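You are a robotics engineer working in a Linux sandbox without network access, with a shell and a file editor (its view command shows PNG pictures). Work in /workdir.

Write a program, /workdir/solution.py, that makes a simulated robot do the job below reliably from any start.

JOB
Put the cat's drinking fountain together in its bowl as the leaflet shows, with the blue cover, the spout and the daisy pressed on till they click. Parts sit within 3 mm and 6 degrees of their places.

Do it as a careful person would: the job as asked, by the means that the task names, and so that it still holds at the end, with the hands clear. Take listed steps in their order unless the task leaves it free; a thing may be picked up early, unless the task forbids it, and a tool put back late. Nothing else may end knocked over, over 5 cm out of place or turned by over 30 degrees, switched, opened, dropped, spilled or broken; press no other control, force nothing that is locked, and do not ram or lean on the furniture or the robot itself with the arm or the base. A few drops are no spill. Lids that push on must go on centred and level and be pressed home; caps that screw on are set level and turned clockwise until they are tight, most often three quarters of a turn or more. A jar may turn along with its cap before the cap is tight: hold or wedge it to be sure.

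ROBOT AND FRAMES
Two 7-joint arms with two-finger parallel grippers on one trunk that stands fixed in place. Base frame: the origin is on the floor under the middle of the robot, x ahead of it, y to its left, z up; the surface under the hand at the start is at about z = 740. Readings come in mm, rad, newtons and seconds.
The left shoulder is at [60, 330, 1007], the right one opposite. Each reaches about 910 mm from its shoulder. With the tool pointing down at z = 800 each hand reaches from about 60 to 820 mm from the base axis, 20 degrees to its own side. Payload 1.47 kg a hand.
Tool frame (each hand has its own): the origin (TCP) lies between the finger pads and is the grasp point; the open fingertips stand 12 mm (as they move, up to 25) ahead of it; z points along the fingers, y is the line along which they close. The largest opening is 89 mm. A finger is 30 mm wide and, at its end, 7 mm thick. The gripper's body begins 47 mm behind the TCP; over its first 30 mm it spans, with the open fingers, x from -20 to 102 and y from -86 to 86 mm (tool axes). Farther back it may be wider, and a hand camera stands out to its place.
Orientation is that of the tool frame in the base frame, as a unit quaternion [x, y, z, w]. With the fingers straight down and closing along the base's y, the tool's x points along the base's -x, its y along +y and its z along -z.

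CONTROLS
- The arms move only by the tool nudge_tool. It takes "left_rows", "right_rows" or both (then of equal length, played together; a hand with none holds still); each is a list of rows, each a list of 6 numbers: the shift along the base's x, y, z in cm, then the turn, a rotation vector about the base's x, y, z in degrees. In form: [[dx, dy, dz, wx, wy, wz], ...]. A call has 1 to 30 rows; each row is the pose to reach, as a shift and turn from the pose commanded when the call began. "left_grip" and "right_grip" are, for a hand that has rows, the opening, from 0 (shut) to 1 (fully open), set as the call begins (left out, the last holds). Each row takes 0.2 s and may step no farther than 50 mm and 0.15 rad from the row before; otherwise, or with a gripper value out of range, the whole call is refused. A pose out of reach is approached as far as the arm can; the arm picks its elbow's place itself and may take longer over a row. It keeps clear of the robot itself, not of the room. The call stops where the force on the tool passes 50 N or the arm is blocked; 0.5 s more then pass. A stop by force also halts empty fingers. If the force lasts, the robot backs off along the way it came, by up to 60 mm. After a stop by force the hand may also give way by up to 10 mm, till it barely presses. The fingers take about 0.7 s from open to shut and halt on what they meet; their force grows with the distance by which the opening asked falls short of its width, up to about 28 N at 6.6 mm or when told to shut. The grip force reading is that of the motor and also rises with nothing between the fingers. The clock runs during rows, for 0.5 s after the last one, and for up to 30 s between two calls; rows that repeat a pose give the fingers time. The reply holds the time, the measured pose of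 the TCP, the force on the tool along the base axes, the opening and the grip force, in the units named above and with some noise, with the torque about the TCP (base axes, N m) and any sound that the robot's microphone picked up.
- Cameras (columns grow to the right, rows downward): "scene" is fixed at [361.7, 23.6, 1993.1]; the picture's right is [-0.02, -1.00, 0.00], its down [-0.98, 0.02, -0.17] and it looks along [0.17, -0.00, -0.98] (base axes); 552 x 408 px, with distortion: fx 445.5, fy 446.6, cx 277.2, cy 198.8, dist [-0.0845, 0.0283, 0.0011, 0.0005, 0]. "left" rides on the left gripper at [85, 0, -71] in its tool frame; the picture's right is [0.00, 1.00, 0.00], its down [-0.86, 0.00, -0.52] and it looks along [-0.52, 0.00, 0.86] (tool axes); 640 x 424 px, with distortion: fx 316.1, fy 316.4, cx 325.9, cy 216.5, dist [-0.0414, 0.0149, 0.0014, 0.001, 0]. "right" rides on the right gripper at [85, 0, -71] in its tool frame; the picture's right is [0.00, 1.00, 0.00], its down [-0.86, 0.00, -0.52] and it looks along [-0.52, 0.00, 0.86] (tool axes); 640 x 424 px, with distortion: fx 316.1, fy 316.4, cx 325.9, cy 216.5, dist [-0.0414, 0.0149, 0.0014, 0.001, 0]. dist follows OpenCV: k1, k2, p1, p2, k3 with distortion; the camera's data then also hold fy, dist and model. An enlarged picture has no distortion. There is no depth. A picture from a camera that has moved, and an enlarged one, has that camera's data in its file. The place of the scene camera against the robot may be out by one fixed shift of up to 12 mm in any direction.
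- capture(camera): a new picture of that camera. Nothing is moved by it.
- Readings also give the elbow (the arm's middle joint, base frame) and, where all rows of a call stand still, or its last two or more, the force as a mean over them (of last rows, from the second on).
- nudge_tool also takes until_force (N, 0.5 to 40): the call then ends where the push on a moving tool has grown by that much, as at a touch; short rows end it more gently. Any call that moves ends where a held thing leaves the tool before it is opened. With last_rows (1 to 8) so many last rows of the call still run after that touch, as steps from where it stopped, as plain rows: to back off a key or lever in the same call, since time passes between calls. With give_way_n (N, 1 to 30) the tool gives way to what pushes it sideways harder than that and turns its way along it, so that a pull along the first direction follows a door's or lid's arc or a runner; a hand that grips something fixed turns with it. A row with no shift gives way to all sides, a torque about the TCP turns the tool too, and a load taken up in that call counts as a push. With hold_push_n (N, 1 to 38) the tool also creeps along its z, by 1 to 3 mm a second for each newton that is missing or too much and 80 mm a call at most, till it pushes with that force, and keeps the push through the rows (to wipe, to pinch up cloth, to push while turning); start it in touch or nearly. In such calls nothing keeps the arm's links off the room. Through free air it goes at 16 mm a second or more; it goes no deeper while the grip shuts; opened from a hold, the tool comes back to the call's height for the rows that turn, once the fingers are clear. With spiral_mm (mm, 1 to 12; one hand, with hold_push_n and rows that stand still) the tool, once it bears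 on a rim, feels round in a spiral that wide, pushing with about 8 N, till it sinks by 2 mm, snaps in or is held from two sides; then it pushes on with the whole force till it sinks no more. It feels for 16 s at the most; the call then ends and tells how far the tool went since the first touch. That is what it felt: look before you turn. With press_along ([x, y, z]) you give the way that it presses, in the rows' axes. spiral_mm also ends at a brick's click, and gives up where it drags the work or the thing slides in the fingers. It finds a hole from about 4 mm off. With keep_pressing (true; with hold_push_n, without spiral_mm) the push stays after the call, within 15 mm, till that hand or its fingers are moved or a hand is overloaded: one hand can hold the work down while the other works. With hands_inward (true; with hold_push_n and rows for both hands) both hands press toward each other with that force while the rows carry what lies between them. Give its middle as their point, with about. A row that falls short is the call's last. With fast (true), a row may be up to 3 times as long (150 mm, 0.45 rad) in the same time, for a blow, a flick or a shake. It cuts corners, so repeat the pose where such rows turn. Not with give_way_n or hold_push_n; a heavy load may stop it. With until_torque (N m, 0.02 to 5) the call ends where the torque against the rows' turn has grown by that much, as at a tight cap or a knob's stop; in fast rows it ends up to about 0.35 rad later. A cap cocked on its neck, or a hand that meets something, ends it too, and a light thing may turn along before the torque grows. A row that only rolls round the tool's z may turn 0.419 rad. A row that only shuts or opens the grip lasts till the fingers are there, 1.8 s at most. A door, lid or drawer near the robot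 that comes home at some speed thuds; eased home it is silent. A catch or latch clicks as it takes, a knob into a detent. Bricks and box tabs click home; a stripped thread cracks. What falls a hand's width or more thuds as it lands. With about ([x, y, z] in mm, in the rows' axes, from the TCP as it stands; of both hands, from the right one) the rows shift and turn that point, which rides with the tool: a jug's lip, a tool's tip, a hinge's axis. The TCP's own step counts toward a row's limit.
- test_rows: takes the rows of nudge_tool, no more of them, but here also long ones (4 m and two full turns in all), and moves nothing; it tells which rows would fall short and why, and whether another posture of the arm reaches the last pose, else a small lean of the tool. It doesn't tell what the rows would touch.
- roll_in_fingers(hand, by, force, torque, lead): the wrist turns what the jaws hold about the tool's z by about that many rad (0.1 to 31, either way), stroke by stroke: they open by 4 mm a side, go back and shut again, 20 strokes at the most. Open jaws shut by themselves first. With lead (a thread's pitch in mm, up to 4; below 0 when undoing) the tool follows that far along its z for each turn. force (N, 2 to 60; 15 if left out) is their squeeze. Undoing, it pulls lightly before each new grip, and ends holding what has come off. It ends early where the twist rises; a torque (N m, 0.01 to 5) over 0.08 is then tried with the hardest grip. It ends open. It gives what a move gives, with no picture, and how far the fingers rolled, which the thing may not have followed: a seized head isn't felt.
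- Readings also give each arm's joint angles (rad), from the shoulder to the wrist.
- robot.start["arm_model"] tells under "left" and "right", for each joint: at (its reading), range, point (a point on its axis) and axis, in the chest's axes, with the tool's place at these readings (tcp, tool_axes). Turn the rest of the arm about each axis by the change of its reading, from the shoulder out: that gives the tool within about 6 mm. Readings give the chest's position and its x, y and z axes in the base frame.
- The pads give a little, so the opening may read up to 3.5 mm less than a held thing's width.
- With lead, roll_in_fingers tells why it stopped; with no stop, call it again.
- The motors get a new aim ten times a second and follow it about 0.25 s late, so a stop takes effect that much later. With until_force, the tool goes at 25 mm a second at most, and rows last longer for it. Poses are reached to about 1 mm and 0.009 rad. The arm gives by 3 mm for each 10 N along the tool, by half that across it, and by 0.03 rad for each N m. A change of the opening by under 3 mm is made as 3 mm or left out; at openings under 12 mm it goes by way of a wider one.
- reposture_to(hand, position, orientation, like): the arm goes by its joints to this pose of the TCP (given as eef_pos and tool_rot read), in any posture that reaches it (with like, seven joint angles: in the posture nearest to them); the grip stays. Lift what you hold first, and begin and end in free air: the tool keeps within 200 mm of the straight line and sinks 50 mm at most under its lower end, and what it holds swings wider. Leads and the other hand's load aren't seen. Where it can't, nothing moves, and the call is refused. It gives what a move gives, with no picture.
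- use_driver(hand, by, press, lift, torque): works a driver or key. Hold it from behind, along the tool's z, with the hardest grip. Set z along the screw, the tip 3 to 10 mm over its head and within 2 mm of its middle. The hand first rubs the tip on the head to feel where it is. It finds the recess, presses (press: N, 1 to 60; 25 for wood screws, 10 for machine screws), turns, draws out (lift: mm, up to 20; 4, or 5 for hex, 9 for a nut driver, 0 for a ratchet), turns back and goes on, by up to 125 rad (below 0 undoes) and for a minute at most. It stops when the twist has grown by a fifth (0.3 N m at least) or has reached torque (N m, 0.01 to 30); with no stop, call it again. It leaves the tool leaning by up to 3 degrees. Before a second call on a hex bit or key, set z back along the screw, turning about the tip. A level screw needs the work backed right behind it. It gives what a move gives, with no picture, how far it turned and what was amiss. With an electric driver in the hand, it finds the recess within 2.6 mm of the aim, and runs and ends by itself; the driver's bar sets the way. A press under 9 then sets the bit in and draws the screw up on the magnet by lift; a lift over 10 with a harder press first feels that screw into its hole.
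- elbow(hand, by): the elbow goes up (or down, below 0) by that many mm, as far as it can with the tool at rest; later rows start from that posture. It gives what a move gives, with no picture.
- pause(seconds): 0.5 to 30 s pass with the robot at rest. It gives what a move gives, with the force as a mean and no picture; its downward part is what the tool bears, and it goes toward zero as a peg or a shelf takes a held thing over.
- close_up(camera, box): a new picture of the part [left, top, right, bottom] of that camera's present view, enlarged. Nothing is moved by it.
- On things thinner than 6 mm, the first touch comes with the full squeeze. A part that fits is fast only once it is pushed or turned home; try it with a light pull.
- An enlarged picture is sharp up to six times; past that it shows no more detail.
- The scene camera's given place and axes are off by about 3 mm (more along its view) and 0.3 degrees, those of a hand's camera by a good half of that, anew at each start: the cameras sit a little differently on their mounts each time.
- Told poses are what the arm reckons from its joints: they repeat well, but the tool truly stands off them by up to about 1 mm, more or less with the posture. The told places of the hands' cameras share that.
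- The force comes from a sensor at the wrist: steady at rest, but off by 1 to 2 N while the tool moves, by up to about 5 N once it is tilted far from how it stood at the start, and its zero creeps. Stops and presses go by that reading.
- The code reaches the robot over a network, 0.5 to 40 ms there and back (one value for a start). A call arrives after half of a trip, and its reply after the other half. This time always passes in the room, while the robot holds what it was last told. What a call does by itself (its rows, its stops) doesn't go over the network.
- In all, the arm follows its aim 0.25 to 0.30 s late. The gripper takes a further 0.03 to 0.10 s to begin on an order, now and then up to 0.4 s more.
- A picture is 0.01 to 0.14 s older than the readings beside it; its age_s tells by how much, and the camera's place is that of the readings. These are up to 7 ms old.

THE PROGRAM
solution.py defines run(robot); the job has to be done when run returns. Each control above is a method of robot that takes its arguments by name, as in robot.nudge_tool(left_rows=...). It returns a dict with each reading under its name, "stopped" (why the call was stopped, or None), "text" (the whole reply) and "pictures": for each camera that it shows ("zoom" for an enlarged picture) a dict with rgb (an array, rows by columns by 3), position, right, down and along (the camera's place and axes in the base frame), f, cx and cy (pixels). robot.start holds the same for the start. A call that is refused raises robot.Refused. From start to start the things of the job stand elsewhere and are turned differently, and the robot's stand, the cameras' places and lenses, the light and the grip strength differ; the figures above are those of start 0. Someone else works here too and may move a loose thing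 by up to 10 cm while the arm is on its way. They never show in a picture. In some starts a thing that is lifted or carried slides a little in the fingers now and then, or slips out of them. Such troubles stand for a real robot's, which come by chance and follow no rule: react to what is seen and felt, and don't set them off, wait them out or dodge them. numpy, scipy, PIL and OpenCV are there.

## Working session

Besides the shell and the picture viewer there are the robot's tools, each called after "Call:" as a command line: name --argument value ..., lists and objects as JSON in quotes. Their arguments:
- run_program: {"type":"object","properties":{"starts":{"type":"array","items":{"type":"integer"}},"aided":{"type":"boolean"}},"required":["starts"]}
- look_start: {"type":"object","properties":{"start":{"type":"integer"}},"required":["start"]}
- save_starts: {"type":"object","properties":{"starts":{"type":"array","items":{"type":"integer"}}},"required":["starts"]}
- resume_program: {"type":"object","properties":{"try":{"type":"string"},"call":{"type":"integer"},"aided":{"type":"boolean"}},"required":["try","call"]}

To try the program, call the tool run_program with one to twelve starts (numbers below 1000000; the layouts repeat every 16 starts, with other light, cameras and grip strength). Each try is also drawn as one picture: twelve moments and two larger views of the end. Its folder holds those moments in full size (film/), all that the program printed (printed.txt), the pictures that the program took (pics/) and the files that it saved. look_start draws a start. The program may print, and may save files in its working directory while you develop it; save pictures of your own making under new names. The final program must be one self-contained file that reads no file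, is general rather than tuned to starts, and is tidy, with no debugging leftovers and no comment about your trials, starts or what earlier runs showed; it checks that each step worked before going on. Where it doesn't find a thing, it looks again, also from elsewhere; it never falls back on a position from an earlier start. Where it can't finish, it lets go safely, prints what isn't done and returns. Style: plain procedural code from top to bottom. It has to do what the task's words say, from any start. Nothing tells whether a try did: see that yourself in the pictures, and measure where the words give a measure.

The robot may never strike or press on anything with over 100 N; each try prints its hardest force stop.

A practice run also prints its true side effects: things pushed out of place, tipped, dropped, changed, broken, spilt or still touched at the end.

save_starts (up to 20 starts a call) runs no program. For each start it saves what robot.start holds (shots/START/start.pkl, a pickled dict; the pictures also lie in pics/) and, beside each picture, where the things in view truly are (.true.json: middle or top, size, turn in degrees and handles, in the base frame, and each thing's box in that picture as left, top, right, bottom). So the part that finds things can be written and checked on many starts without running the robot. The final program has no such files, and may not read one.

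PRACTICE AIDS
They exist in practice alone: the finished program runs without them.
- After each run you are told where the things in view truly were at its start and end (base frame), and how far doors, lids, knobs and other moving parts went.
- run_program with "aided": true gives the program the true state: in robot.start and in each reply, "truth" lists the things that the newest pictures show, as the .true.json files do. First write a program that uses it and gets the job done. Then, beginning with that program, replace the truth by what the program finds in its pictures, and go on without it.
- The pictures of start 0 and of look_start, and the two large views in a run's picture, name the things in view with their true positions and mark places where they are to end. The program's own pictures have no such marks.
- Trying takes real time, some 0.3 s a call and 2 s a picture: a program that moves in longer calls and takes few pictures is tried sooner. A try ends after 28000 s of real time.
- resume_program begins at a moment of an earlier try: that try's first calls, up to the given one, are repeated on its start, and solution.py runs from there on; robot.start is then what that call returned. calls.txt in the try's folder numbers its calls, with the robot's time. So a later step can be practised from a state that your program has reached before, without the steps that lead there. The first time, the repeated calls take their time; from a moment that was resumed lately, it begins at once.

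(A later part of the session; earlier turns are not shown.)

```bash
cd /workdir; cat src/g_job.py
```

```text
# ---------------------------------------------------------------- finding the parts

def leaflet(room):
    """The leaflet behind the parts, as steps that lean away from its foot."""
    rows, columns = np.nonzero(room[:300, 230:-230])
    if len(rows) < 500:
        return []
    foot, ends = 1020 - rows.max(), 450 - np.array([columns.max(), columns.min()])
    half = (ends[1] - ends[0]) / 2
    steps = [box(LIGHT, 0.55 * z, 200, -half, half, z, z + 30) for z in range(0, 270, 30)]
    model = shape(steps, [line((0, -half, 0), (200, half, 270))])
    return [(model, frame([foot, ends.mean(), TABLE]))]


def survey(job):
    """Find every loose thing with the scene camera. Those that went missing may lie tipped."""
    park(job)
    eye = camera_pose(job.lenses["scene"])
    tiles = [enlarged(job, "scene", eye, grid(185 * X, 225 * Y, 1, 1) + [x, y, TABLE])
             for x in (470, 820) for y in (-430, 0, 430)]
    view = plan_view([as_picture(tile, shifted(camera_pose(tile), job.scene_shift))
                      for tile in tiles])
    ways = {name: rests(model)[:None if name in job.last_seen else 1]
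            for name, model in MODELS.items() if name not in job.placed}
    known = [(MODELS[name], job.poses[name]) for name in job.placed]
    found, room = spot_things(view, ways, known)
    job.poses = {name: job.poses[name] for name in job.placed} | found
    job.room = leaflet(room)


def measure(job, name, reach, span=0, tilt=0.1, others_too=False):
    """Measure a resting thing with the hand camera; None if it isn't seen there.

    Little of it in sight allows only a small search. With others_too, it may have tipped.
    """
    model, pose = MODELS[name], job.poses[name]
    picture = look(job, model, pose, reach + 2 + others_too * model["height"] / 3)
    others = in_the_way(job, picture, name)
    if len(outline(picture, model, pose, others)[0]) < 100:
        reach = min(reach, 1.5)
    best, most = locate(picture, model, pose, others, reach, span, tilt)
    for rest in rests(model) if others_too and most < 0.7 else []:
        shift = (apply(pose, model["middle"]) - apply(rest, model["middle"])) * [1, 1, 0]
        seen, share = locate(picture, model, shifted(rest, shift), others, reach, 180, 2)
        if share > most:
            best, most = seen, share
    return best if most > 0.48 else None


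def levelled(pose, height):
    return frame([*pose[:2, 3], height], bearing(pose[:, 0]) * Z)


def measure_stack(job, name, reach, span=0):
    """Measure a thing that is in place, and move all that is in place with it.

    Returns that move, or None if the thing isn't seen.
    """
    before, seen = job.poses[name], measure(job, name, reach, span)
    if seen is None:
        return None
    change = levelled(seen, before[2, 3]) @ inverse(before)
    for other in job.placed:
        job.poses[other] = change @ job.poses[other]
    job.measured_by = job.hand
    return change


def hover(job, point, height, gap, hands=SIDE):
    """Bring a hand over a point; returns the tool's pose with the fingertips on that point."""
    options = []
    for hand in hands:
        now, outward = wrist(hand, tool_pose(job, hand)), bearing(point - shoulder(hand))
        for turn in range(-90, 91, 15):
            for tilt in range(0, 41, 8):
                tool = turned(upright_tool(point, outward + turn), tilt * heading(outward - 90))
                tool = backed(tool, tip(gap))
                cost = posture_cost(hand, tool, 8) + tilt / 2 + (hand != job.hand)
                options.append((cost + abs(turn - now) / 100, hand, tool))
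    cost, hand, tool = min(options, key=lambda option: option[0])
    if not np.isfinite(cost):
        raise RuntimeError("a thing lies out of reach")
    use(job, hand)
    travel(job, raised(hand, tool, height), gap)
    return tool


def find_bowl(job):
    """Measure the bowl with a hand camera, and by it how far the scene camera is out."""
    rough = job.poses["bowl"]
    hover(job, apply(rough, 90 * Z), 75, 88)
    pose = measure(job, "bowl", 20, 90)
    if pose is None:
        miss(job, "bowl", "isn't where it was seen")
    job.scene_shift = (pose - rough)[:3, 3] * [1, 1, 0]
    job.poses = {name: shifted(old, job.scene_shift) for name, old in job.poses.items()}
    job.room = [(model, shifted(old, job.scene_shift)) for model, old in job.room]
    job.poses["bowl"], job.measured_by = levelled(pose, TABLE), job.hand
    job.placed.append("bowl")


def find_stack(job, hand):
    """Measure the bowl, or what covers it, with this hand; it may have been moved."""
    name = [name for name in ("bowl", "tray", "dish") if name in job.placed][-1]
    for height, reach, span in ((75, 5, 0), (160, 110, 0), (75, 8, 90)):
        hover(job, apply(job.poses["bowl"], 90 * Z), height, 88, [hand])
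        if measure_stack(job, name, reach, span) is not None and reach < 10:
            return
    job.measured_by = None
    raise RuntimeError("the bowl can't be found")


# ---------------------------------------------------------------- taking a part

def plan_for(job, name):
    """A move to the part's seat or, where one move can't do that, to a better place."""
    near = apply(job.poses[name], MODELS[name]["middle"])
    plan = plan_move(job, name, seats(job, name))
    for rest in sorted(rests(MODELS[name]), key=lean):
        plan = plan or plan_move(job, name, free_places(job, name, near, [rest]))
    if not plan:
        raise RuntimeError(f"the {name} can't be taken where it lies")
    return plan


def see_again(job, name, reach, span):
    flat = lean(job.poses[name]) < 2 and job.poses[name][2, 3] < TABLE + 2
    pose = measure(job, name, reach, span, 0.1 if flat else 2, others_too=span > 90)
    if pose is None:
        miss(job, name, "is no longer where it was")
    job.poses[name] = pose


def squeezed(model, in_hand, factor):
    """The model of a soft part that is narrowed by this factor between the fingers."""
    way, edges = in_hand[1, :3], model["edges"].copy()
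    for columns in (slice(0, 3), slice(3, 6)):
        edges[:, columns] += (factor - 1) * np.outer(edges[:, columns] @ way, way)
    return dict(model, edges=edges)


def holding(job, one):
    """Whether the opening is that of this grip."""
    least = one["ask"] - 1 if one["ask"] else max(1, one["width"] - 6)
    return least < read(job, "finger_gap") < one["width"] + 3


def take(job, name):
    """Go to a part, measure it, and grip it. Returns the plan that this was done by."""
    model = MODELS[name]
    for reach, span in ((14, 180), (4, 4)):
        plan = plan_for(job, name)
        hold = inverse(job.poses[name]) @ plan.tool
        if plan.hand != job.measured_by and not on_table(plan.goal):
            find_stack(job, plan.hand)
        use(job, plan.hand)
        travel(job, backed(plan.tool, 30), plan.grip["open"])
        if reach < 10:
            approach(job, backed(plan.tool, 30))
        see_again(job, name, reach, span)
    tool = job.poses[name] @ hold
    settle(job, backed(tool, 30))
    glide(job, tool, 2, until_force=4)
    if length((tool_pose(job) - tool)[:3, 3]) > 2.5:
        glide(job, backed(tool, 30))
        raise RuntimeError(f"the fingers met something beside the {name}")
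    set_gap(job, plan.grip["ask"])
    if not holding(job, plan.grip):
        set_gap(job, plan.grip["open"])
        glide(job, backed(tool, 30))
        raise RuntimeError(f"the fingers missed the {name}")
    in_hand = inverse(tool_pose(job)) @ job.poses[name]
    in_hand[1, 3] = inverse(hold)[1, 3]
    job.held = SimpleNamespace(name=name, model=model, pose=in_hand, grip=plan.grip)
    return plan


def measure_held(job):
    """See how the part sits in the fingers; it may have slid or swung."""
    held, model = job.held, job.held.model
    if read(job, "finger_gap") < 1:
        lose(job)
    if model.get("soft"):
        model = squeezed(model, held.pose, min(1, read(job, "finger_gap") / (held.grip["width"] - 1.6)))
    picture = look(job, model, tool_pose(job) @ held.pose, 5)
    tool, others = picture["tool"], in_the_way(job, picture, held.name)
    expected, axes = tool @ held.pose, picture["tool"][:3, :3]
    pivot = apply(inverse(held.pose), (tip(held.grip["width"]) - held.grip["depth"]) * Z)
    sag = 3 if held.model is DISH else 0.6
    pose, share = fit(picture, model, expected, [0.8, 0.3, 0.3, sag, 2, 0.8], others,
                      axes=axes, pivot=pivot)
    swung = [turned(expected, angle * axes[:, 1], apply(expected, pivot))
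             for angle in sorted(range(-24, 25, 2), key=abs)]
    rough = search_edges(picture, model, swung, grid(axes[:, 0], axes[:, 2], 9, 1), 1, others)
    slid, better = fit(picture, model, rough, [3, 0.3, 3, sag, 8, 0.8], others, expected,
                       axes, pivot)
    if better > share + 0.08:
        pose, share = slid, better
    if share < 0.35:
        raise RuntimeError(f"the {held.name} doesn't sit in the fingers as it should")
    held.pose = inverse(tool) @ pose


# ---------------------------------------------------------------- putting it down

def choose_goal(job, goals):
    held = job.held
    return best_putting(job, job.hand, held.name, inverse(held.pose), held.grip["open"], goals)[1]


def carrying(job, goal, height=0):
    """The tool's pose that has the held part this high over the goal."""
    return shifted(goal, height * Z) @ inverse(job.held.pose)


def height_over(job, goal):
    middle = job.held.model["middle"]
    return (apply(tool_pose(job) @ job.held.pose, middle) - apply(goal, middle))[2]


def lower(job, goal, below):
    """Lower the held part gently till it touches; returns how high over the goal it is."""
    glide(job, carrying(job, goal, -below), 1, until_force=3)
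    return height_over(job, goal)


def let_go(job):
    held, job.held = job.held, None
    job.poses[held.name] = tool_pose(job) @ held.pose
    set_gap(job, held.grip["open"])
    glide(job, backed(tool_pose(job), 30), 6)


def set_down(job, goal):
    """Stand the held part on the table."""
    name = job.held.name
    travel(job, carrying(job, goal))
    glide(job, carrying(job, goal, 12), 5, until_force=5)
    lower(job, goal, 8)
    let_go(job)
    job.poses[name] = goal


def line_up(job, goal, reach):
    """Measure the held part and what it goes on, and return the goal moved to suit."""
    measure_held(job)
    change = measure_stack(job, job.held.model["on"][0], reach)
    if change is None and reach > 2 and job.held.model["radius"] < 50:
        job.measured_by = None
        raise RuntimeError("the bowl is no longer where it was")
    return goal if change is None else change @ goal


def ease_in(job, goal):
    """Lower the held part onto its seat, feeling round where it catches. Tells if it is down."""
    model, aim, height = job.held.model, goal, height_over(job, goal)
    for angle in range(0, 1000, 137):
        settle(job, carrying(job, aim, height), 0.3)
        free, start, height = read(job, "force"), height, lower(job, aim, 2)
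        if height > model["slack"] and model.get("tight"):
            send(job, np.zeros((2, 6)), hold_push_n=8, spiral_mm=2, press_along=[0, 0, -1])
            height = height_over(job, goal)
        if height < model["slack"]:
            return True
        side = (read(job, "force") - free) * [1, 1, 0]
        if length(side) > 0.8 and not model.get("tight"):
            aim = shifted(aim, 0.7 * unit(side))
        elif start - height < 4:
            aim = shifted(goal, 1.5 * heading(angle))
        height += 3
        glide(job, shifted(tool_pose(job), 3 * Z))
        measure_held(job)
    return False


def put_in(job, goal):
    """Carry the held part to its seat, ease it in and let go."""
    name, entry = job.held.name, job.held.model["entry"]
    travel(job, carrying(job, goal, entry + 45))
    goal = line_up(job, goal, 4)
    for height in [entry + 7] + [entry - 7] * (entry > 30):
        settle(job, carrying(job, goal, height_over(job, goal)))
        approach(job, carrying(job, goal, height))
        goal = line_up(job, goal, 1.5)
    if not ease_in(job, goal):
        raise RuntimeError(f"the {name} doesn't go into its place")
    let_go(job)
    job.poses[name] = goal


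def press(job, tool, clicks):
    """Press with the fingertips till so many parts have clicked, or the force is at its limit.

    The arm gives way outward as it pushes, so each step also draws it in and undoes
    the drift and the side force of the last one.
    """
    approach(job, shifted(tool, 6 * Z))
    settle(job, shifted(tool, 6 * Z))
    free = read(job, "force")
    glide(job, shifted(tool, -3 * Z), 0.7, until_force=2)
    inward, sent = unit((shoulder(job.hand) - tool[:3, 3]) * [1, 1, 0]), np.zeros(6)
    for _ in range(30):
        now, force = tool_pose(job), read(job, "force") - free
        if job.clicks >= clicks or force[2] > 42:
            break
        down = 2.5 if force[2] < 36 else 1.5
        aside = ((tool - now)[:3, 3] + 0.25 * force) * [1, 1, 0]
        row = np.r_[np.clip(aside, -2, 2) + down * (0.45 * inward - Z), turn_between(now, tool) / 2]
        sent += row
        if not send(job, [row / 2, row, row, row]):
            break
    send(job, [(np.r_[3 * Z, 0, 0, 0] - sent) * k / 8 for k in range(1, 9)])
    glide(job, shifted(tool_pose(job), 25 * Z))


def check_seat(job, name):
    """Look whether the part sits in its place, and click it home if it is one that clicks."""
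    model, goal = MODELS[name], job.poses[name]
    level, gap = model.get("press", (model["height"], 70))
    top = apply(goal, model["middle"] * [1, 1, 0] + level * Z)
    tool = hover(job, top, 100 if model["radius"] > 50 else 55, max(gap, 50))
    change = measure_stack(job, model["on"][-1], 4)
    goal = job.poses[name] = goal if change is None else change @ goal
    seen = measure(job, name, 5, 6, tilt=2)
    if seen is None:
        miss(job, name, "isn't in its place")
    job.poses[name] = seen
    off = apply(seen, model["middle"]) - apply(goal, model["middle"])
    if length(off[:2]) > 2.6 or abs(off[2]) > 3 or length(turn_between(goal, seen)) > 5:
        raise RuntimeError(f"the {name} sits askew")
    job.poses[name] = levelled(seen, goal[2, 3])
    job.placed.append(name)
    clicks = sum("press" in MODELS[other] for other in job.placed)
    for _ in range(3):
        if "press" in model and job.clicks < clicks:
            set_gap(job, gap)
            tool[:3, 3] = apply(job.poses[name], level * Z)
            press(job, backed(tool, tip(gap)), clicks)


def put_aside(job):
    """Set the held part down on the table, as nearly upright as the hand can."""
    held = job.held
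    near = apply(tool_pose(job) @ held.pose, held.model["middle"])
    for rest in sorted(rests(held.model), key=lean):
        goal = choose_goal(job, free_places(job, held.name, near, [rest]))
        if goal is not None:
            return set_down(job, goal)
    now = tool_pose(job) @ held.pose
    set_down(job, shifted(now, (TABLE - apply(now, held.model["edges"][:, :3])[:, 2].min()) * Z))


def fit_part(job, name):
    """One go at a part: to its seat, or to a place from which it can get there."""
    if job.held:
        put_aside(job)
    if name not in job.poses:
        survey(job)
    if name not in job.poses:
        raise RuntimeError(f"the {name} can't be found")
    if name == "bowl":
        return find_bowl(job)
    plan = take(job, name)
    travel(job, tool_pose(job))
    measure_held(job)
    goal = None if on_table(plan.goal) else choose_goal(job, seats(job, name))
    if goal is None:
        put_aside(job)
    else:
        put_in(job, goal)
        check_seat(job, name)


# ---------------------------------------------------------------- the job

def get_ready(robot):
    """Bring both arms into a known posture and measure their cameras."""
    job = SimpleNamespace(robot=robot, reading=robot.start, lenses=robot.start["pictures"],
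                          mounts={}, poses={}, last_seen={}, placed=[], room=[], clicks=0,
                          hand=None, held=None, measured_by=None, scene_shift=np.zeros(3))
    for hand in SIDE:
        job.mounts[hand] = inverse(tool_pose(job, hand)) @ camera_pose(job.lenses[hand])
    for hand, side in SIDE.items():
        job.hand = hand
        reposture(job, upright_tool([430, 300 * side, 1010], -60 * side),
                  [0.3, -0.5, -0.4, 2.4, -0.2, 1.25, -1.0])
        calibrate(job, hand)
        park(job)
    return job


def attempt(job, step, *arguments):
    """Do a step, and report it if it goes wrong."""
    try:
        step(job, *arguments)
    except (RuntimeError, job.robot.Refused) as trouble:
        print(f"Setback: {trouble}.")


def run(robot):
    job = get_ready(robot)
    for name in MODELS:
        for _ in range(8):
            if name not in job.placed:
                attempt(job, fit_part, name)
        if name not in job.placed:
            break
    if job.held:
        attempt(job, put_aside)
    attempt(job, park)
    undone = [f"the {name} is not in place" for name in MODELS if name not in job.placed]
    if job.clicks < sum("press" in MODELS[name] for name in job.placed):
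        undone.append("not every click was heard")
    print("Not done: " + "; ".join(undone) + "." if undone else "The fountain is together.")
```

```bash
cd /workdir; cat dev/tail.py dev/build.sh dev/resume.sh dev/lg.sh dev/ov.py dev/t_plan.py dev/t_why.py dev/lib.py dev/ed.py; ls shots
```

```text
# ---- development hooks
import time as _time, pickle as _pickle, os as _os, traceback as _tb
np.set_printoptions(precision=1,suppress=True,linewidth=200)
_LOG=open('log.txt','w'); _S=dict(n=0,job=None,truth=[],t0=_time.time())
_os.makedirs('ov',exist_ok=True)
_NAMES={'bowl':'fountain bowl','dish':'drinking dish','tray':'filter tray','first filter':'carbon filter','second filter':'carbon filter','daisy':'plastic daisy','foam ring':'foam ring','motor':'cordless pump motor','cover':'rotor cover','spout':'riser spout','rotor':'pump rotor'}
def _log(*a):
    j=_S['job']; _LOG.write(('%5.0f '%j.reading['t'] if j else '')+' '.join(str(x) for x in a)+'\n'); _LOG.flush()
_print=print
def print(*a): _log('PRINT',*a); _print(*a)
def _wrap(name,after=None,before=None):
    f=globals()[name]
    def g(*a,**k):
        if a and isinstance(a[0],SimpleNamespace): _S['job']=a[0]
        if before: before(*a,**k)
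        t=_time.time(); r=f(*a,**k); _S['dt']=_time.time()-t
        if after: after(r,*a,**k)
        return r
    globals()[name]=g
def _pose(P): return f'{P[:3,3]} yaw {bearing(P[:,0]):.1f} lean {lean(P):.1f}' if P is not None else 'None'
def _tool(j,T,h=None): return f'{T[:3,3]} beta {wrist(h or j.hand,T):.0f} tilt {length(tilt_of(T)):.0f} far {stretch(h or j.hand,T):.0f}'
def _true(name,P):
    ts=[t for t in _S['truth'] if t['name']==_NAMES[name]]
    if not ts or P is None: return ''
    m=apply(P,MODELS[name]['middle']); t=min(ts,key=lambda t:length(m-t['centre']))
    return f"| true d {m[:2]-t['centre'][:2]} z {t['foot_top_z'][0]} yaw {t['yaw']} tilt {t['tilt']}"
def _note(j,r):
    ex=[l for l in r['text'].split('\n') if l and not l.startswith(('stopped in row','t:','left_','right_','chest','left joints','right joints','truth'))]
    if ex or r['stopped'] or _S.get('v'): _log('   reply',r[j.hand+'_eef_pos'],'F',r[j.hand+'_force'],'gap',r[j.hand+'_finger_gap'],str(r['stopped']).replace('the force on the tool changed by as much as was asked','touch')[31:75],str(ex)[:250])
_wrap('note',before=_note)
_fit=fit
def fit(picture,model,pose,doubt,others=(),*a,**k):
    P,q=_fit(picture,model,pose,doubt,others,*a,**k)
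    if 'tool' in picture:
        _S['n']+=1; im=np.uint8(255*(np.clip(picture['rgb'][:,:,::-1],0,255)/255.)**0.7).copy(); pts,_=outline(picture,model,P,others)
        for u in project(picture,pts): cv2.circle(im,(int(u[0]*16),int(u[1]*16)),14,(0,0,255),-1,cv2.LINE_AA,4)
        cv2.putText(im,f"{_S['n']} {q:.2f}",(4,30),0,1,(0,255,0),2); cv2.imwrite(f"ov/{_S['n']:03d}.jpg",im); _S['fit']=_S.get('fit','')+f"#{_S['n']} q {q:.2f} n {len(pts)} "
    return P,q
def _fits(): return _S.pop('fit','')
def enlarged(job,camera,pose,points,_f=enlarged):
    rb=job.robot
    def close_up(**k):
        r=rb.close_up(**k); _S['truth']=r.get('truth') or []; return r
    job.robot=SimpleNamespace(close_up=close_up)
    try: return _f(job,camera,pose,points)
    finally: job.robot=rb
_wrap('calibrate',lambda r,j,h:_log('calibrate',h,j.mounts[h][:3,3],_fits()))
_wrap('survey',lambda r,j,*a:_log('survey %.0fs'%_S['dt'],{n:(P[:2,3].round().tolist(),round(lean(P))) for n,P in j.poses.items() if n not in j.placed},[P[:3,3] for m,P in j.room]))
_wrap('measure',lambda r,j,n,*a,**k:_log('  measure',n,_fits(),_pose(r),'moved',(r-j.poses[n])[:3,3] if r is not None else '',_true(n,r)))
_wrap('measure_held',lambda r,j:_log('  held',_fits(),'moved',(j.held.pose-_S['hp'])[:3,3],turn_between(_S['hp'],j.held.pose),'gap',read(j,'finger_gap'),_true(j.held.name,tool_pose(j)@j.held.pose)),lambda j:_S.update(hp=j.held.pose.copy()))
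_wrap('plan_for',lambda r,j,n:_log(' plan %.1fs'%_S['dt'],n,r.hand,'STAGE%.0f'%lean(r.goal) if on_table(r.goal) else 'final','grip',[g is r.grip for g in MODELS[n]['grips']].index(True),_tool(j,r.tool,r.hand),'->',_tool(j,r.goal@inverse(j.poses[n])@r.tool,r.hand)))
_wrap('ease_in',lambda r,j,g:_log('  eased',r,'%.1f'%height_over(j,g)))
_wrap('take',lambda r,j,n:_log(' took',n,'gap',read(j,'finger_gap'),'in hand',j.held.pose[:3,3]))
_wrap('lower',lambda r,j,g,b:_log('  lowered to %.1f'%r,'off',(tool_pose(j)@j.held.pose-g)[:2,3],'F',read(j,'force')))
_wrap('press',lambda r,j,*a:(_S.update(v=0),_log(' pressed',j.clicks)),lambda j,T,c:(_S.update(v=1),_log(' press',_tool(j,T))))
def _state(j,n):
    _log('PART',n,'call',_S['calls'],'real %.0f'%(_time.time()-_S['t0']))
    _pickle.dump({k:v for k,v in vars(j).items() if k not in ('robot','reading','lenses')},open(f"state{_S['calls']}.pkl",'wb'))
_wrap('fit_part',None,_state)
class _Count:
    def __init__(s,r): s._r=r; s.start=r.start; s.Refused=r.Refused
    def __getattr__(s,n):
        def f(**k):
            _S['calls']+=1; return getattr(s._r,n)(**k)
        return f
_S['calls']=0
_RESUME=None
_ready=get_ready
def get_ready(robot):
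    if not _RESUME: return _ready(robot)
    import base64,zlib
    d=_pickle.loads(zlib.decompress(base64.b64decode(_RESUME[1])))
    lenses={c:robot.capture(camera=c)['pictures'][c] for c in ('scene','left','right')}
    job=SimpleNamespace(robot=robot,reading=robot.pause(seconds=0.5),lenses=lenses,**d); _S['calls']+=_RESUME[0]
    return job
_wrap('park',lambda r,j:_log('  parked',j.reading['left_joint angles'],j.reading['right_joint angles']) if _S.get('v') else None)
_run=run
def run(robot):
    try: _run(_Count(robot))
    except Exception:
        _log(_tb.format_exc()); raise
    finally:
        j=_S['job']; _log('END',j.placed,j.clicks,_fits())
        T=robot.capture(camera='scene').get('truth') or []
        for t in T: _log('  true',t['name'],t['centre'],t['yaw'],t['tilt'],t['foot_top_z'])
cd /workdir; cat src/[a-z]_*.py > solution.py; [ "$1" = final ] || cat dev/tail.py >> solution.py; python3 -m py_compile solution.py && wc -l solution.py
# usage: resume.sh run call [extra.py]
cd /workdir; sh dev/build.sh; python3 -c "
import base64,zlib,sys
print('_RESUME=',(int('$2'),base64.b64encode(zlib.compress(open('runs/$1/state$2.pkl','rb').read())).decode()))" >> solution.py; [ -z "$3" ] || cat $3 >> solution.py
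# usage: lg.sh run from [to]
f=$(ls -d /workdir/runs/$1 | head -1)/log.txt
sed -n "/$2/,/${3:-ZZZZ}/p" $f | sed -e 's/stopped in row.*heard/heard/' -e 's/ \[.stopped in row.*//' -e 's/stopped in row \([0-9]*\) ([a-z]* hand): the force on the tool changed/touch \1/' -e 's/  */ /g' -e 's/\[ /[/g' -e 's/\. / /g' -e 's/None \[\]//' | cut -c1-165
import sys,cv2,numpy as np,glob
d=glob.glob('/workdir/runs/'+sys.argv[1]+'*')[0]; ids=[int(a) for a in sys.argv[2:]]
ims=[cv2.imread(f'{d}/ov/{i:03d}.jpg') for i in ids]
cols=3 if len(ims)>4 else min(2,len(ims)); w=1560//cols if cols>1 else 900
ims=[cv2.resize(i,(w,int(w*424/640)),interpolation=cv2.INTER_AREA) for i in ims]
while len(ims)%cols: ims.append(0*ims[0])
cv2.imwrite('/tmp/m.png',np.vstack([np.hstack(ims[k:k+cols]) for k in range(0,len(ims),cols)]))
__name__='x'
exec(open('/workdir/dev/t_spot.py').read())
def fake(f):
    d=pickle.load(open(f,'rb')); T=d['truth']+[t for t in d['start']['truth'] if 'bowl' in t['name']]
    job=SimpleNamespace(reading=dict(d['start']),poses={},placed=['bowl'],room=[],hand=None,held=None,mounts=dict(left=NOM,right=NOM))
    for n in MODELS:
        ts=[t for t in T if t['name']==NAMES[n]]; job.poses[n]=true_pose(ts[-1 if n.startswith('sec') else 0])
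    view=plan_view([as_picture(t,camera_pose(t)) for t in d['tiles']]); _,room=spot_things(view,{},[(MODELS[n],P) for n,P in job.poses.items()]); job.room=leaflet(room)
    return job
if len(sys.argv)>2:
  for f in sorted(glob.glob('runs/01[34]*/data.pkl'))[int(sys.argv[1])::int(sys.argv[2])]:
    job=fake(f); out=[]; t0=time.time()
    for n in list(MODELS)[1:]:
        s=n[:3]+':'
        for k in range(3):
            try: p=plan_for(job,n)
            except RuntimeError as e: s+='FAIL'; job.poses[n]=seats(job,n)[0][1]; break
            g=[g is p.grip for g in MODELS[n]['grips']].index(True)
            s+=f"{p.hand[0]}{length(tilt_of(p.tool)):.0f}"+(f'g{g}' if g else '')+('' if (not on_table(p.goal)) else '>'); job.poses[n]=p.goal; job.hand=p.hand
            if (not on_table(p.goal)): break
        job.placed.append(n); out.append(s)
    print(f[13:-9],'%.0fs'%(time.time()-t0),job.room[0][1][:2,3],' '.join(out),flush=True)
import sys
args=sys.argv[1:]; sys.argv=sys.argv[:1]
exec(open('/workdir/dev/t_plan.py').read())
from collections import Counter
for a in args:
    st,name=a.split(':'); name=[n for n in MODELS if n.startswith(name)][0]
    f=[f for f in sorted(glob.glob('runs/01[34]*/data.pkl')) if f.endswith(f'start{st}/data.pkl')][0]
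    job=fake(f)
    for n in list(MODELS)[1:]:
        if n==name: break
        job.poses[n]=seats(job,n)[0][1]; job.placed.append(n)
    model,pose=MODELS[name],job.poses[name]; things=obstacles(job,name); top=overhead(job,DOWN)[2,3]+20
    print(a,pose[:3,3],'bowl',job.poses['bowl'][:3,3],'leaflet',job.room[0][1][:3,3],'top',top,{n:P[:2,3].round().tolist() for n,P in job.poses.items() if n not in job.placed})
    rows=[]
    for c,one,hold in holds(model,False):
        for hand in SIDE:
            for same in alike(model,pose):
                T=same@hold
                far=stretch(hand,T); far2=stretch(hand,shifted(T,(top-T[2,3])*Z))
                if max(far,far2)>660 or abs(wrist(hand,T))>135: continue
                hp=apply(T,hand_points(one['open']))
                rs={n:room_for(hp,[(MODELS[n],P)]) for n,P in job.poses.items()}; rs['leaf']=room_for(hp,job.room)
                own=rs.pop(name); w=min(rs,key=rs.get)
                rows.append((max(far,far2),far,far2,hand,length(tilt_of(T)),wrist(hand,T),own,w,rs[w],hp[:,2].min()-TABLE,crowding_cost(T,one['open'],things,3),c))
    rows.sort(key=lambda r:(max(0,r[0]-638)/5+max(0,-r[6])+max(0,3-r[8])+max(0,-r[9]),r[4]))
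    for r in rows[:6]: print('   far %.0f/%.0f %s tilt %.0f beta %.0f own %.1f %s %.1f low %.1f crowd %.1f c %.1f'%r[1:])
import glob,pickle,json,sys,os
_s=''.join(open(f).read() for f in sorted(glob.glob('/workdir/src/[a-z]_*.py')))
open('/tmp/_all.py','w').write(_s)
exec(compile(_s,'/tmp/_all.py','exec'))
np.set_printoptions(precision=2,suppress=True,linewidth=200)
NOM=np.eye(4); NOM[:3,:3]=Rotation.from_matrix(np.array([[0,1,0],[-0.8561,0,-0.5169],[-0.5169,0,0.8561]]).T).as_matrix(); NOM[:3,3]=[85,0,-71]
def overlay(pic,items,gamma=0.7,s=1.5):
    im=cv2.resize(np.uint8(255*(np.clip(pic['rgb'][:,:,::-1],0,255)/255.)**gamma),None,fx=s,fy=s,interpolation=cv2.INTER_CUBIC)
    for k,it in enumerate(items):
        P,a=outline(pic,*it)
        for u in (project(pic,P)+0.5)*s-0.5:
            cv2.circle(im,(int(round(u[0]*16)),int(round(u[1]*16))),14,[(0,0,255),(0,255,0),(0,255,255),(255,0,255)][k%4],-1,cv2.LINE_AA,4)
    return im
def sheet(ims,cols,path='/tmp/m.png',w=None):
    if w: ims=[cv2.resize(i,(w,int(i.shape[0]*w/i.shape[1])),interpolation=cv2.INTER_AREA) for i in ims]
    H=max(i.shape[0] for i in ims); W=max(i.shape[1] for i in ims)
    out=np.zeros((H*((len(ims)+cols-1)//cols),W*cols,3),np.uint8)
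    for k,i in enumerate(ims): out[k//cols*H:k//cols*H+i.shape[0],k%cols*W:k%cols*W+i.shape[1]]=i
    cv2.imwrite(path,out)
def label(im,t):
    cv2.putText(im,t,(4,22),0,0.7,(0,0,0),4); cv2.putText(im,t,(4,22),0,0.7,(255,255,255),1); return im
def bundle(views,make,par,free,iters=6,win=(1.0,0.7,0.5,0.4,0.3,0.3),psig=2.0):
    """views: dict(pic,key,pose(expected),doubt,others,arg); par: dict; refines par and one pose per key"""
    par=dict(par); p0=dict(par); keys=list(dict.fromkeys(v['key'] for v in views))
    cur={v['key']:v.get('init',v['pose']).copy() for v in views}; n=len(free); N=n+6*len(keys)
    def pts(m,pose,pic):
        eye,edges=pic['pose'][:3,3],m['edges']
        points,along,radius=apply(pose,edges[:,:3]),edges[:,3:6]@pose[:3,:3].T,edges[:,6:]
        side=np.cross(along,eye-points); share=np.clip(radius/np.maximum(length(side),1e-6)[:,None],-1,1); side=unit(side)
        return points+radius*(side*np.sqrt(1-share**2)+np.cross(side,along)*share)
    for w in win:
        H=np.zeros((N,N)); g=np.zeros(N); tot=[]
        for v in views:
            pic=v['pic']; pose=cur[v['key']]; m=make(par,v.get('arg')); k=n+6*keys.index(v['key'])
            P,ac=outline(pic,m,pose,v.get('others',()))
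            if len(P)<10: continue
            A=pts(m,pose,pic); idx=np.array([np.argmin(length(A-p)) for p in P])
            sc=pixels_per_mm(pic,P.mean(0)); px=project(pic,P); W=max(2.5,w*sc)
            off,cl=nearest_edges(pic,px,ac,W)
            E=np.zeros((len(P),N)); ax=v.get('axes',np.eye(3))
            for j,name in enumerate(free):
                for e in (1e-3,-1e-3):
                    m2=make({**par,name:par[name]+e},v.get('arg'))
                    if len(m2['edges'])==len(m['edges']):
                        d=pts(m2,pose,pic)[idx]-P
                        if np.abs(d).max()<0.1: E[:,j]=((project(pic,P+d)-px)*ac).sum(1)/e; break
            for j,mv in enumerate([a+0*P for a in ax.T]+[np.cross(np.radians(a),P-pose[:3,3]) for a in ax.T]):
                E[:,k+j]=((project(pic,P+mv/10)-px)*ac).sum(1)*10
            nz=0.3+0.05*sc; wt=cl/(1+(off/max(nz,0.5*W))**2)**2*min(1,100/len(P))/nz**2
            H+=E.T*wt@E; g+=E.T*wt@off; tot.append(np.mean((cl>0.5)&(np.abs(off)<0.8+0.1*sc)))
        done=set()
        for v in views:
            if v['key'] in done: continue
            done.add(v['key']); k=n+6*keys.index(v['key']); pose=cur[v['key']]; ax=v.get('axes',np.eye(3))
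            st=1/np.square(v['doubt']); H[k:k+6,k:k+6]+=np.diag(st); g[k:k+6]-=st*np.r_[(pose-v['pose'])[:3,3]@ax,turn_between(v['pose'],pose)@ax]
        for j,name in enumerate(free): H[j,j]+=1/psig**2; g[j]-=(par[name]-p0[name])/psig**2
        d=np.linalg.solve(H,g)
        for j,name in enumerate(free): par[name]+=d[j]
        done=set()
        for v in views:
            if v['key'] in done: continue
            done.add(v['key']); k=n+6*keys.index(v['key']); ax=v.get('axes',np.eye(3)); cur[v['key']]=shifted(turned(cur[v['key']],ax@d[k+3:k+6]),ax@d[k:k+3])
    sd=np.sqrt(np.diag(np.linalg.inv(H)))
    print(' '.join(f'{name}={par[name]:.2f}({sd[j]:.2f})' for j,name in enumerate(free)),'share',np.round(np.mean(tot),2))
    return par,cur
def sub(path,pairs):
    path='/workdir/'+path; s=open(path).read()
    for a,b in pairs:
        assert a in s,(path,a[:70]); s=s.replace(a,b)
    open(path,'w').write(s)
def put(path,start,end,text):
    path='/workdir/'+path; s=open(path).read(); a=s.index(start); b=s.index(end,a+1) if end else len(s)
    open(path,'w').write(s[:a]+text+s[b:])
0
1
10
11
12
13
14
15
2
3
4
5
6
7
8
9
```

View /workdir/start0/pics/000_scene.png

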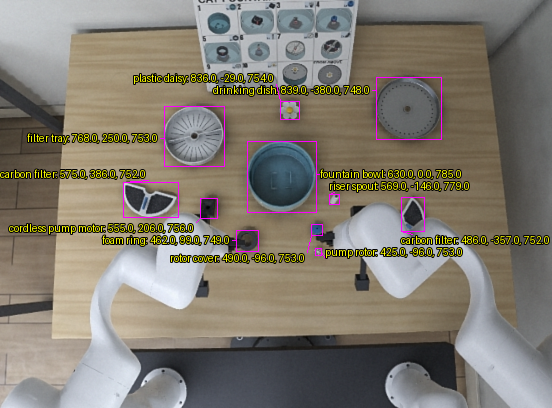

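```bash
cd /workdir; sh dev/build.sh
```

```text
1530 solution.py
```

Call:
run_program --starts '[0,1,2,7]' --aided true

```text
start 0: the program ran to its end; ended at 1019 s after 563 calls; force stops 0; side effects: none; picture: runs/022_start0/film.png
truly, at the start (base frame, mm): cordless pump motor middle [555.0, 206.0, 756.0], turned 174.0 degrees; pump rotor middle [425.0, -96.0, 753.0], turned -178.0 degrees; foam ring middle [462.0, 99.0, 749.0], turned -107.0 degrees; filter tray middle [768.0, 250.0, 753.0], turned 12.0 degrees; carbon filter middle [575.0, 386.0, 752.0], turned 163.0 degrees; carbon filter middle [486.0, -357.0, 752.0], turned -124.0 degrees; drinking dish middle [839.0, -380.0, 748.0], turned 30.0 degrees; rotor cover middle [490.0, -96.0, 753.0], turned 33.0 degrees; riser spout middle [569.0, -146.0, 779.0], turned -101.0 degrees; plastic daisy middle [836.0, -29.0, 754.0], turned 122.0 degrees; fountain bowl middle [630.0, 0.0, 785.0], turned -90.0 degrees
truly, at the end (base frame, mm): cordless pump motor middle [631.0, 0.0, 764.0], turned 90.0 degrees; pump rotor middle [632.0, 0.0, 775.0], turned -149.0 degrees; foam ring middle [632.0, 1.0, 787.0], turned -106.0 degrees; filter tray middle [631.0, 0.0, 813.0], turned 90.0 degrees; carbon filter middle [631.0, 41.0, 815.0], turned 90.0 degrees; drinking dish middle [632.0, 1.0, 838.0], turned 90.0 degrees; rotor cover middle [631.0, 0.0, 792.0], turned 18.0 degrees; riser spout middle [631.0, 0.0, 832.0], turned -85.0 degrees; plastic daisy middle [631.0, 0.0, 875.0], turned 90.0 degrees
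Setback: the motor is no longer where it was.
Setback: the dish doesn't sit in the fingers as it should.
Setback: the bowl is no longer where it was.
The fountain is together.

start 1: the program ran to its end; ended at 821 s after 485 calls; force stops 0; side effects: cf flower is still touched; picture: runs/022_start1/film.png
truly, at the start (base frame, mm): cordless pump motor middle [435.0, -12.0, 756.0], turned -124.0 degrees; pump rotor middle [570.0, 207.0, 753.0], turned -173.0 degrees; foam ring middle [465.0, -128.0, 749.0], turned 32.0 degrees; filter tray middle [732.0, 308.0, 753.0], turned -95.0 degrees; carbon filter middle [368.0, 253.0, 752.0], turned -97.0 degrees; carbon filter middle [506.0, -360.0, 752.0], turned 146.0 degrees; drinking dish middle [752.0, -349.0, 748.0], turned 91.0 degrees; rotor cover middle [814.0, -72.0, 753.0], turned -102.0 degrees; riser spout middle [751.0, -51.0, 779.0], turned -56.0 degrees; plastic daisy middle [707.0, 162.0, 754.0], turned -147.0 degrees; fountain bowl middle [630.0, 0.0, 785.0], turned -90.0 degrees
truly, at the end (base frame, mm): cordless pump motor middle [629.0, 0.0, 764.0], turned -90.0 degrees; pump rotor middle [629.0, 1.0, 775.0], turned 147.0 degrees; foam ring middle [628.0, 0.0, 787.0], turned 17.0 degrees; filter tray middle [630.0, -1.0, 813.0], turned -90.0 degrees; carbon filter middle [630.0, 41.0, 815.0], turned 90.0 degrees; drinking dish middle [629.0, -1.0, 838.0], turned 121.0 degrees; riser spout middle [629.0, 0.0, 832.0], turned -11.0 degrees; plastic daisy middle [200.0, 490.0, 972.0], turned -41.0 degrees
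Setback: the daisy slipped out of the fingers.
Setback: the daisy can't be found.
Setback: the daisy can't be found.
Setback: the daisy can't be found.
Setback: the daisy can't be found.
Setback: the daisy can't be found.
Setback: the daisy can't be found.
Setback: the daisy can't be found.
Not done: the daisy is not in place.

start 2: the program ran to its end; ended at 899 s after 507 calls; force stops 0; side effects: none; picture: runs/022_start2/film.png
truly, at the start (base frame, mm): cordless pump motor middle [478.0, -19.0, 756.0], turned -91.0 degrees; pump rotor middle [800.0, 94.0, 753.0], turned -105.0 degrees; foam ring middle [486.0, -134.0, 749.0], turned 83.0 degrees; filter tray middle [795.0, 249.0, 753.0], turned -12.0 degrees; carbon filter middle [534.0, 219.0, 752.0], turned -46.0 degrees; carbon filter middle [398.0, -314.0, 752.0], turned -95.0 degrees; drinking dish middle [701.0, -494.0, 748.0], turned -106.0 degrees; rotor cover middle [769.0, 14.0, 753.0], turned -177.0 degrees; riser spout middle [540.0, -222.0, 779.0], turned -115.0 degrees; plastic daisy middle [619.0, -284.0, 754.0], turned 73.0 degrees; fountain bowl middle [630.0, -50.0, 785.0], turned -90.0 degrees
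truly, at the end (base frame, mm): cordless pump motor middle [630.0, -50.0, 764.0], turned -90.0 degrees; pump rotor middle [630.0, -51.0, 775.0], turned -90.0 degrees; foam ring middle [630.0, -50.0, 787.0], turned 100.0 degrees; filter tray middle [630.0, -50.0, 813.0], turned -89.0 degrees; carbon filter middle [629.0, -8.0, 815.0], turned 92.0 degrees; carbon filter middle [631.0, -92.0, 815.0], turned -89.0 degrees; drinking dish middle [629.0, -50.0, 838.0], turned -59.0 degrees; rotor cover middle [630.0, -50.0, 792.0], turned -177.0 degrees; riser spout middle [630.0, -50.0, 832.0], turned -98.0 degrees; plastic daisy middle [630.0, -50.0, 875.0], turned 91.0 degrees
Setback: the tray slipped out of the fingers.
The fountain is together.

start 7: the program ran to its end; ended at 845 s after 496 calls; force stops 0; side effects: none; picture: runs/022_start7/film.png
truly, at the start (base frame, mm): cordless pump motor middle [439.0, -53.0, 756.0], turned 65.0 degrees; pump rotor middle [474.0, 113.0, 753.0], turned -163.0 degrees; foam ring middle [648.0, -221.0, 749.0], turned -171.0 degrees; filter tray middle [741.0, 196.0, 753.0], turned 0.0 degrees; carbon filter middle [512.0, 343.0, 752.0], turned -177.0 degrees; carbon filter middle [449.0, -173.0, 752.0], turned 69.0 degrees; drinking dish middle [751.0, -398.0, 748.0], turned -102.0 degrees; rotor cover middle [597.0, 248.0, 753.0], turned 172.0 degrees; riser spout middle [754.0, -62.0, 779.0], turned -67.0 degrees; plastic daisy middle [816.0, -75.0, 754.0], turned -10.0 degrees; fountain bowl middle [630.0, 0.0, 785.0], turned -90.0 degrees
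truly, at the end (base frame, mm): cordless pump motor middle [629.0, 0.0, 764.0], turned 90.0 degrees; pump rotor middle [629.0, 0.0, 775.0], turned -148.0 degrees; foam ring middle [629.0, -1.0, 787.0], turned 174.0 degrees; filter tray middle [630.0, 0.0, 813.0], turned 91.0 degrees; carbon filter middle [629.0, 42.0, 815.0], turned 91.0 degrees; carbon filter middle [631.0, -42.0, 815.0], turned -89.0 degrees; drinking dish middle [629.0, -1.0, 838.0], turned -71.0 degrees; rotor cover middle [629.0, 0.0, 792.0], turned 158.0 degrees; plastic daisy middle [629.0, 0.0, 875.0], turned -29.0 degrees
Setback: the bowl is no longer where it was.
The fountain is together.
```

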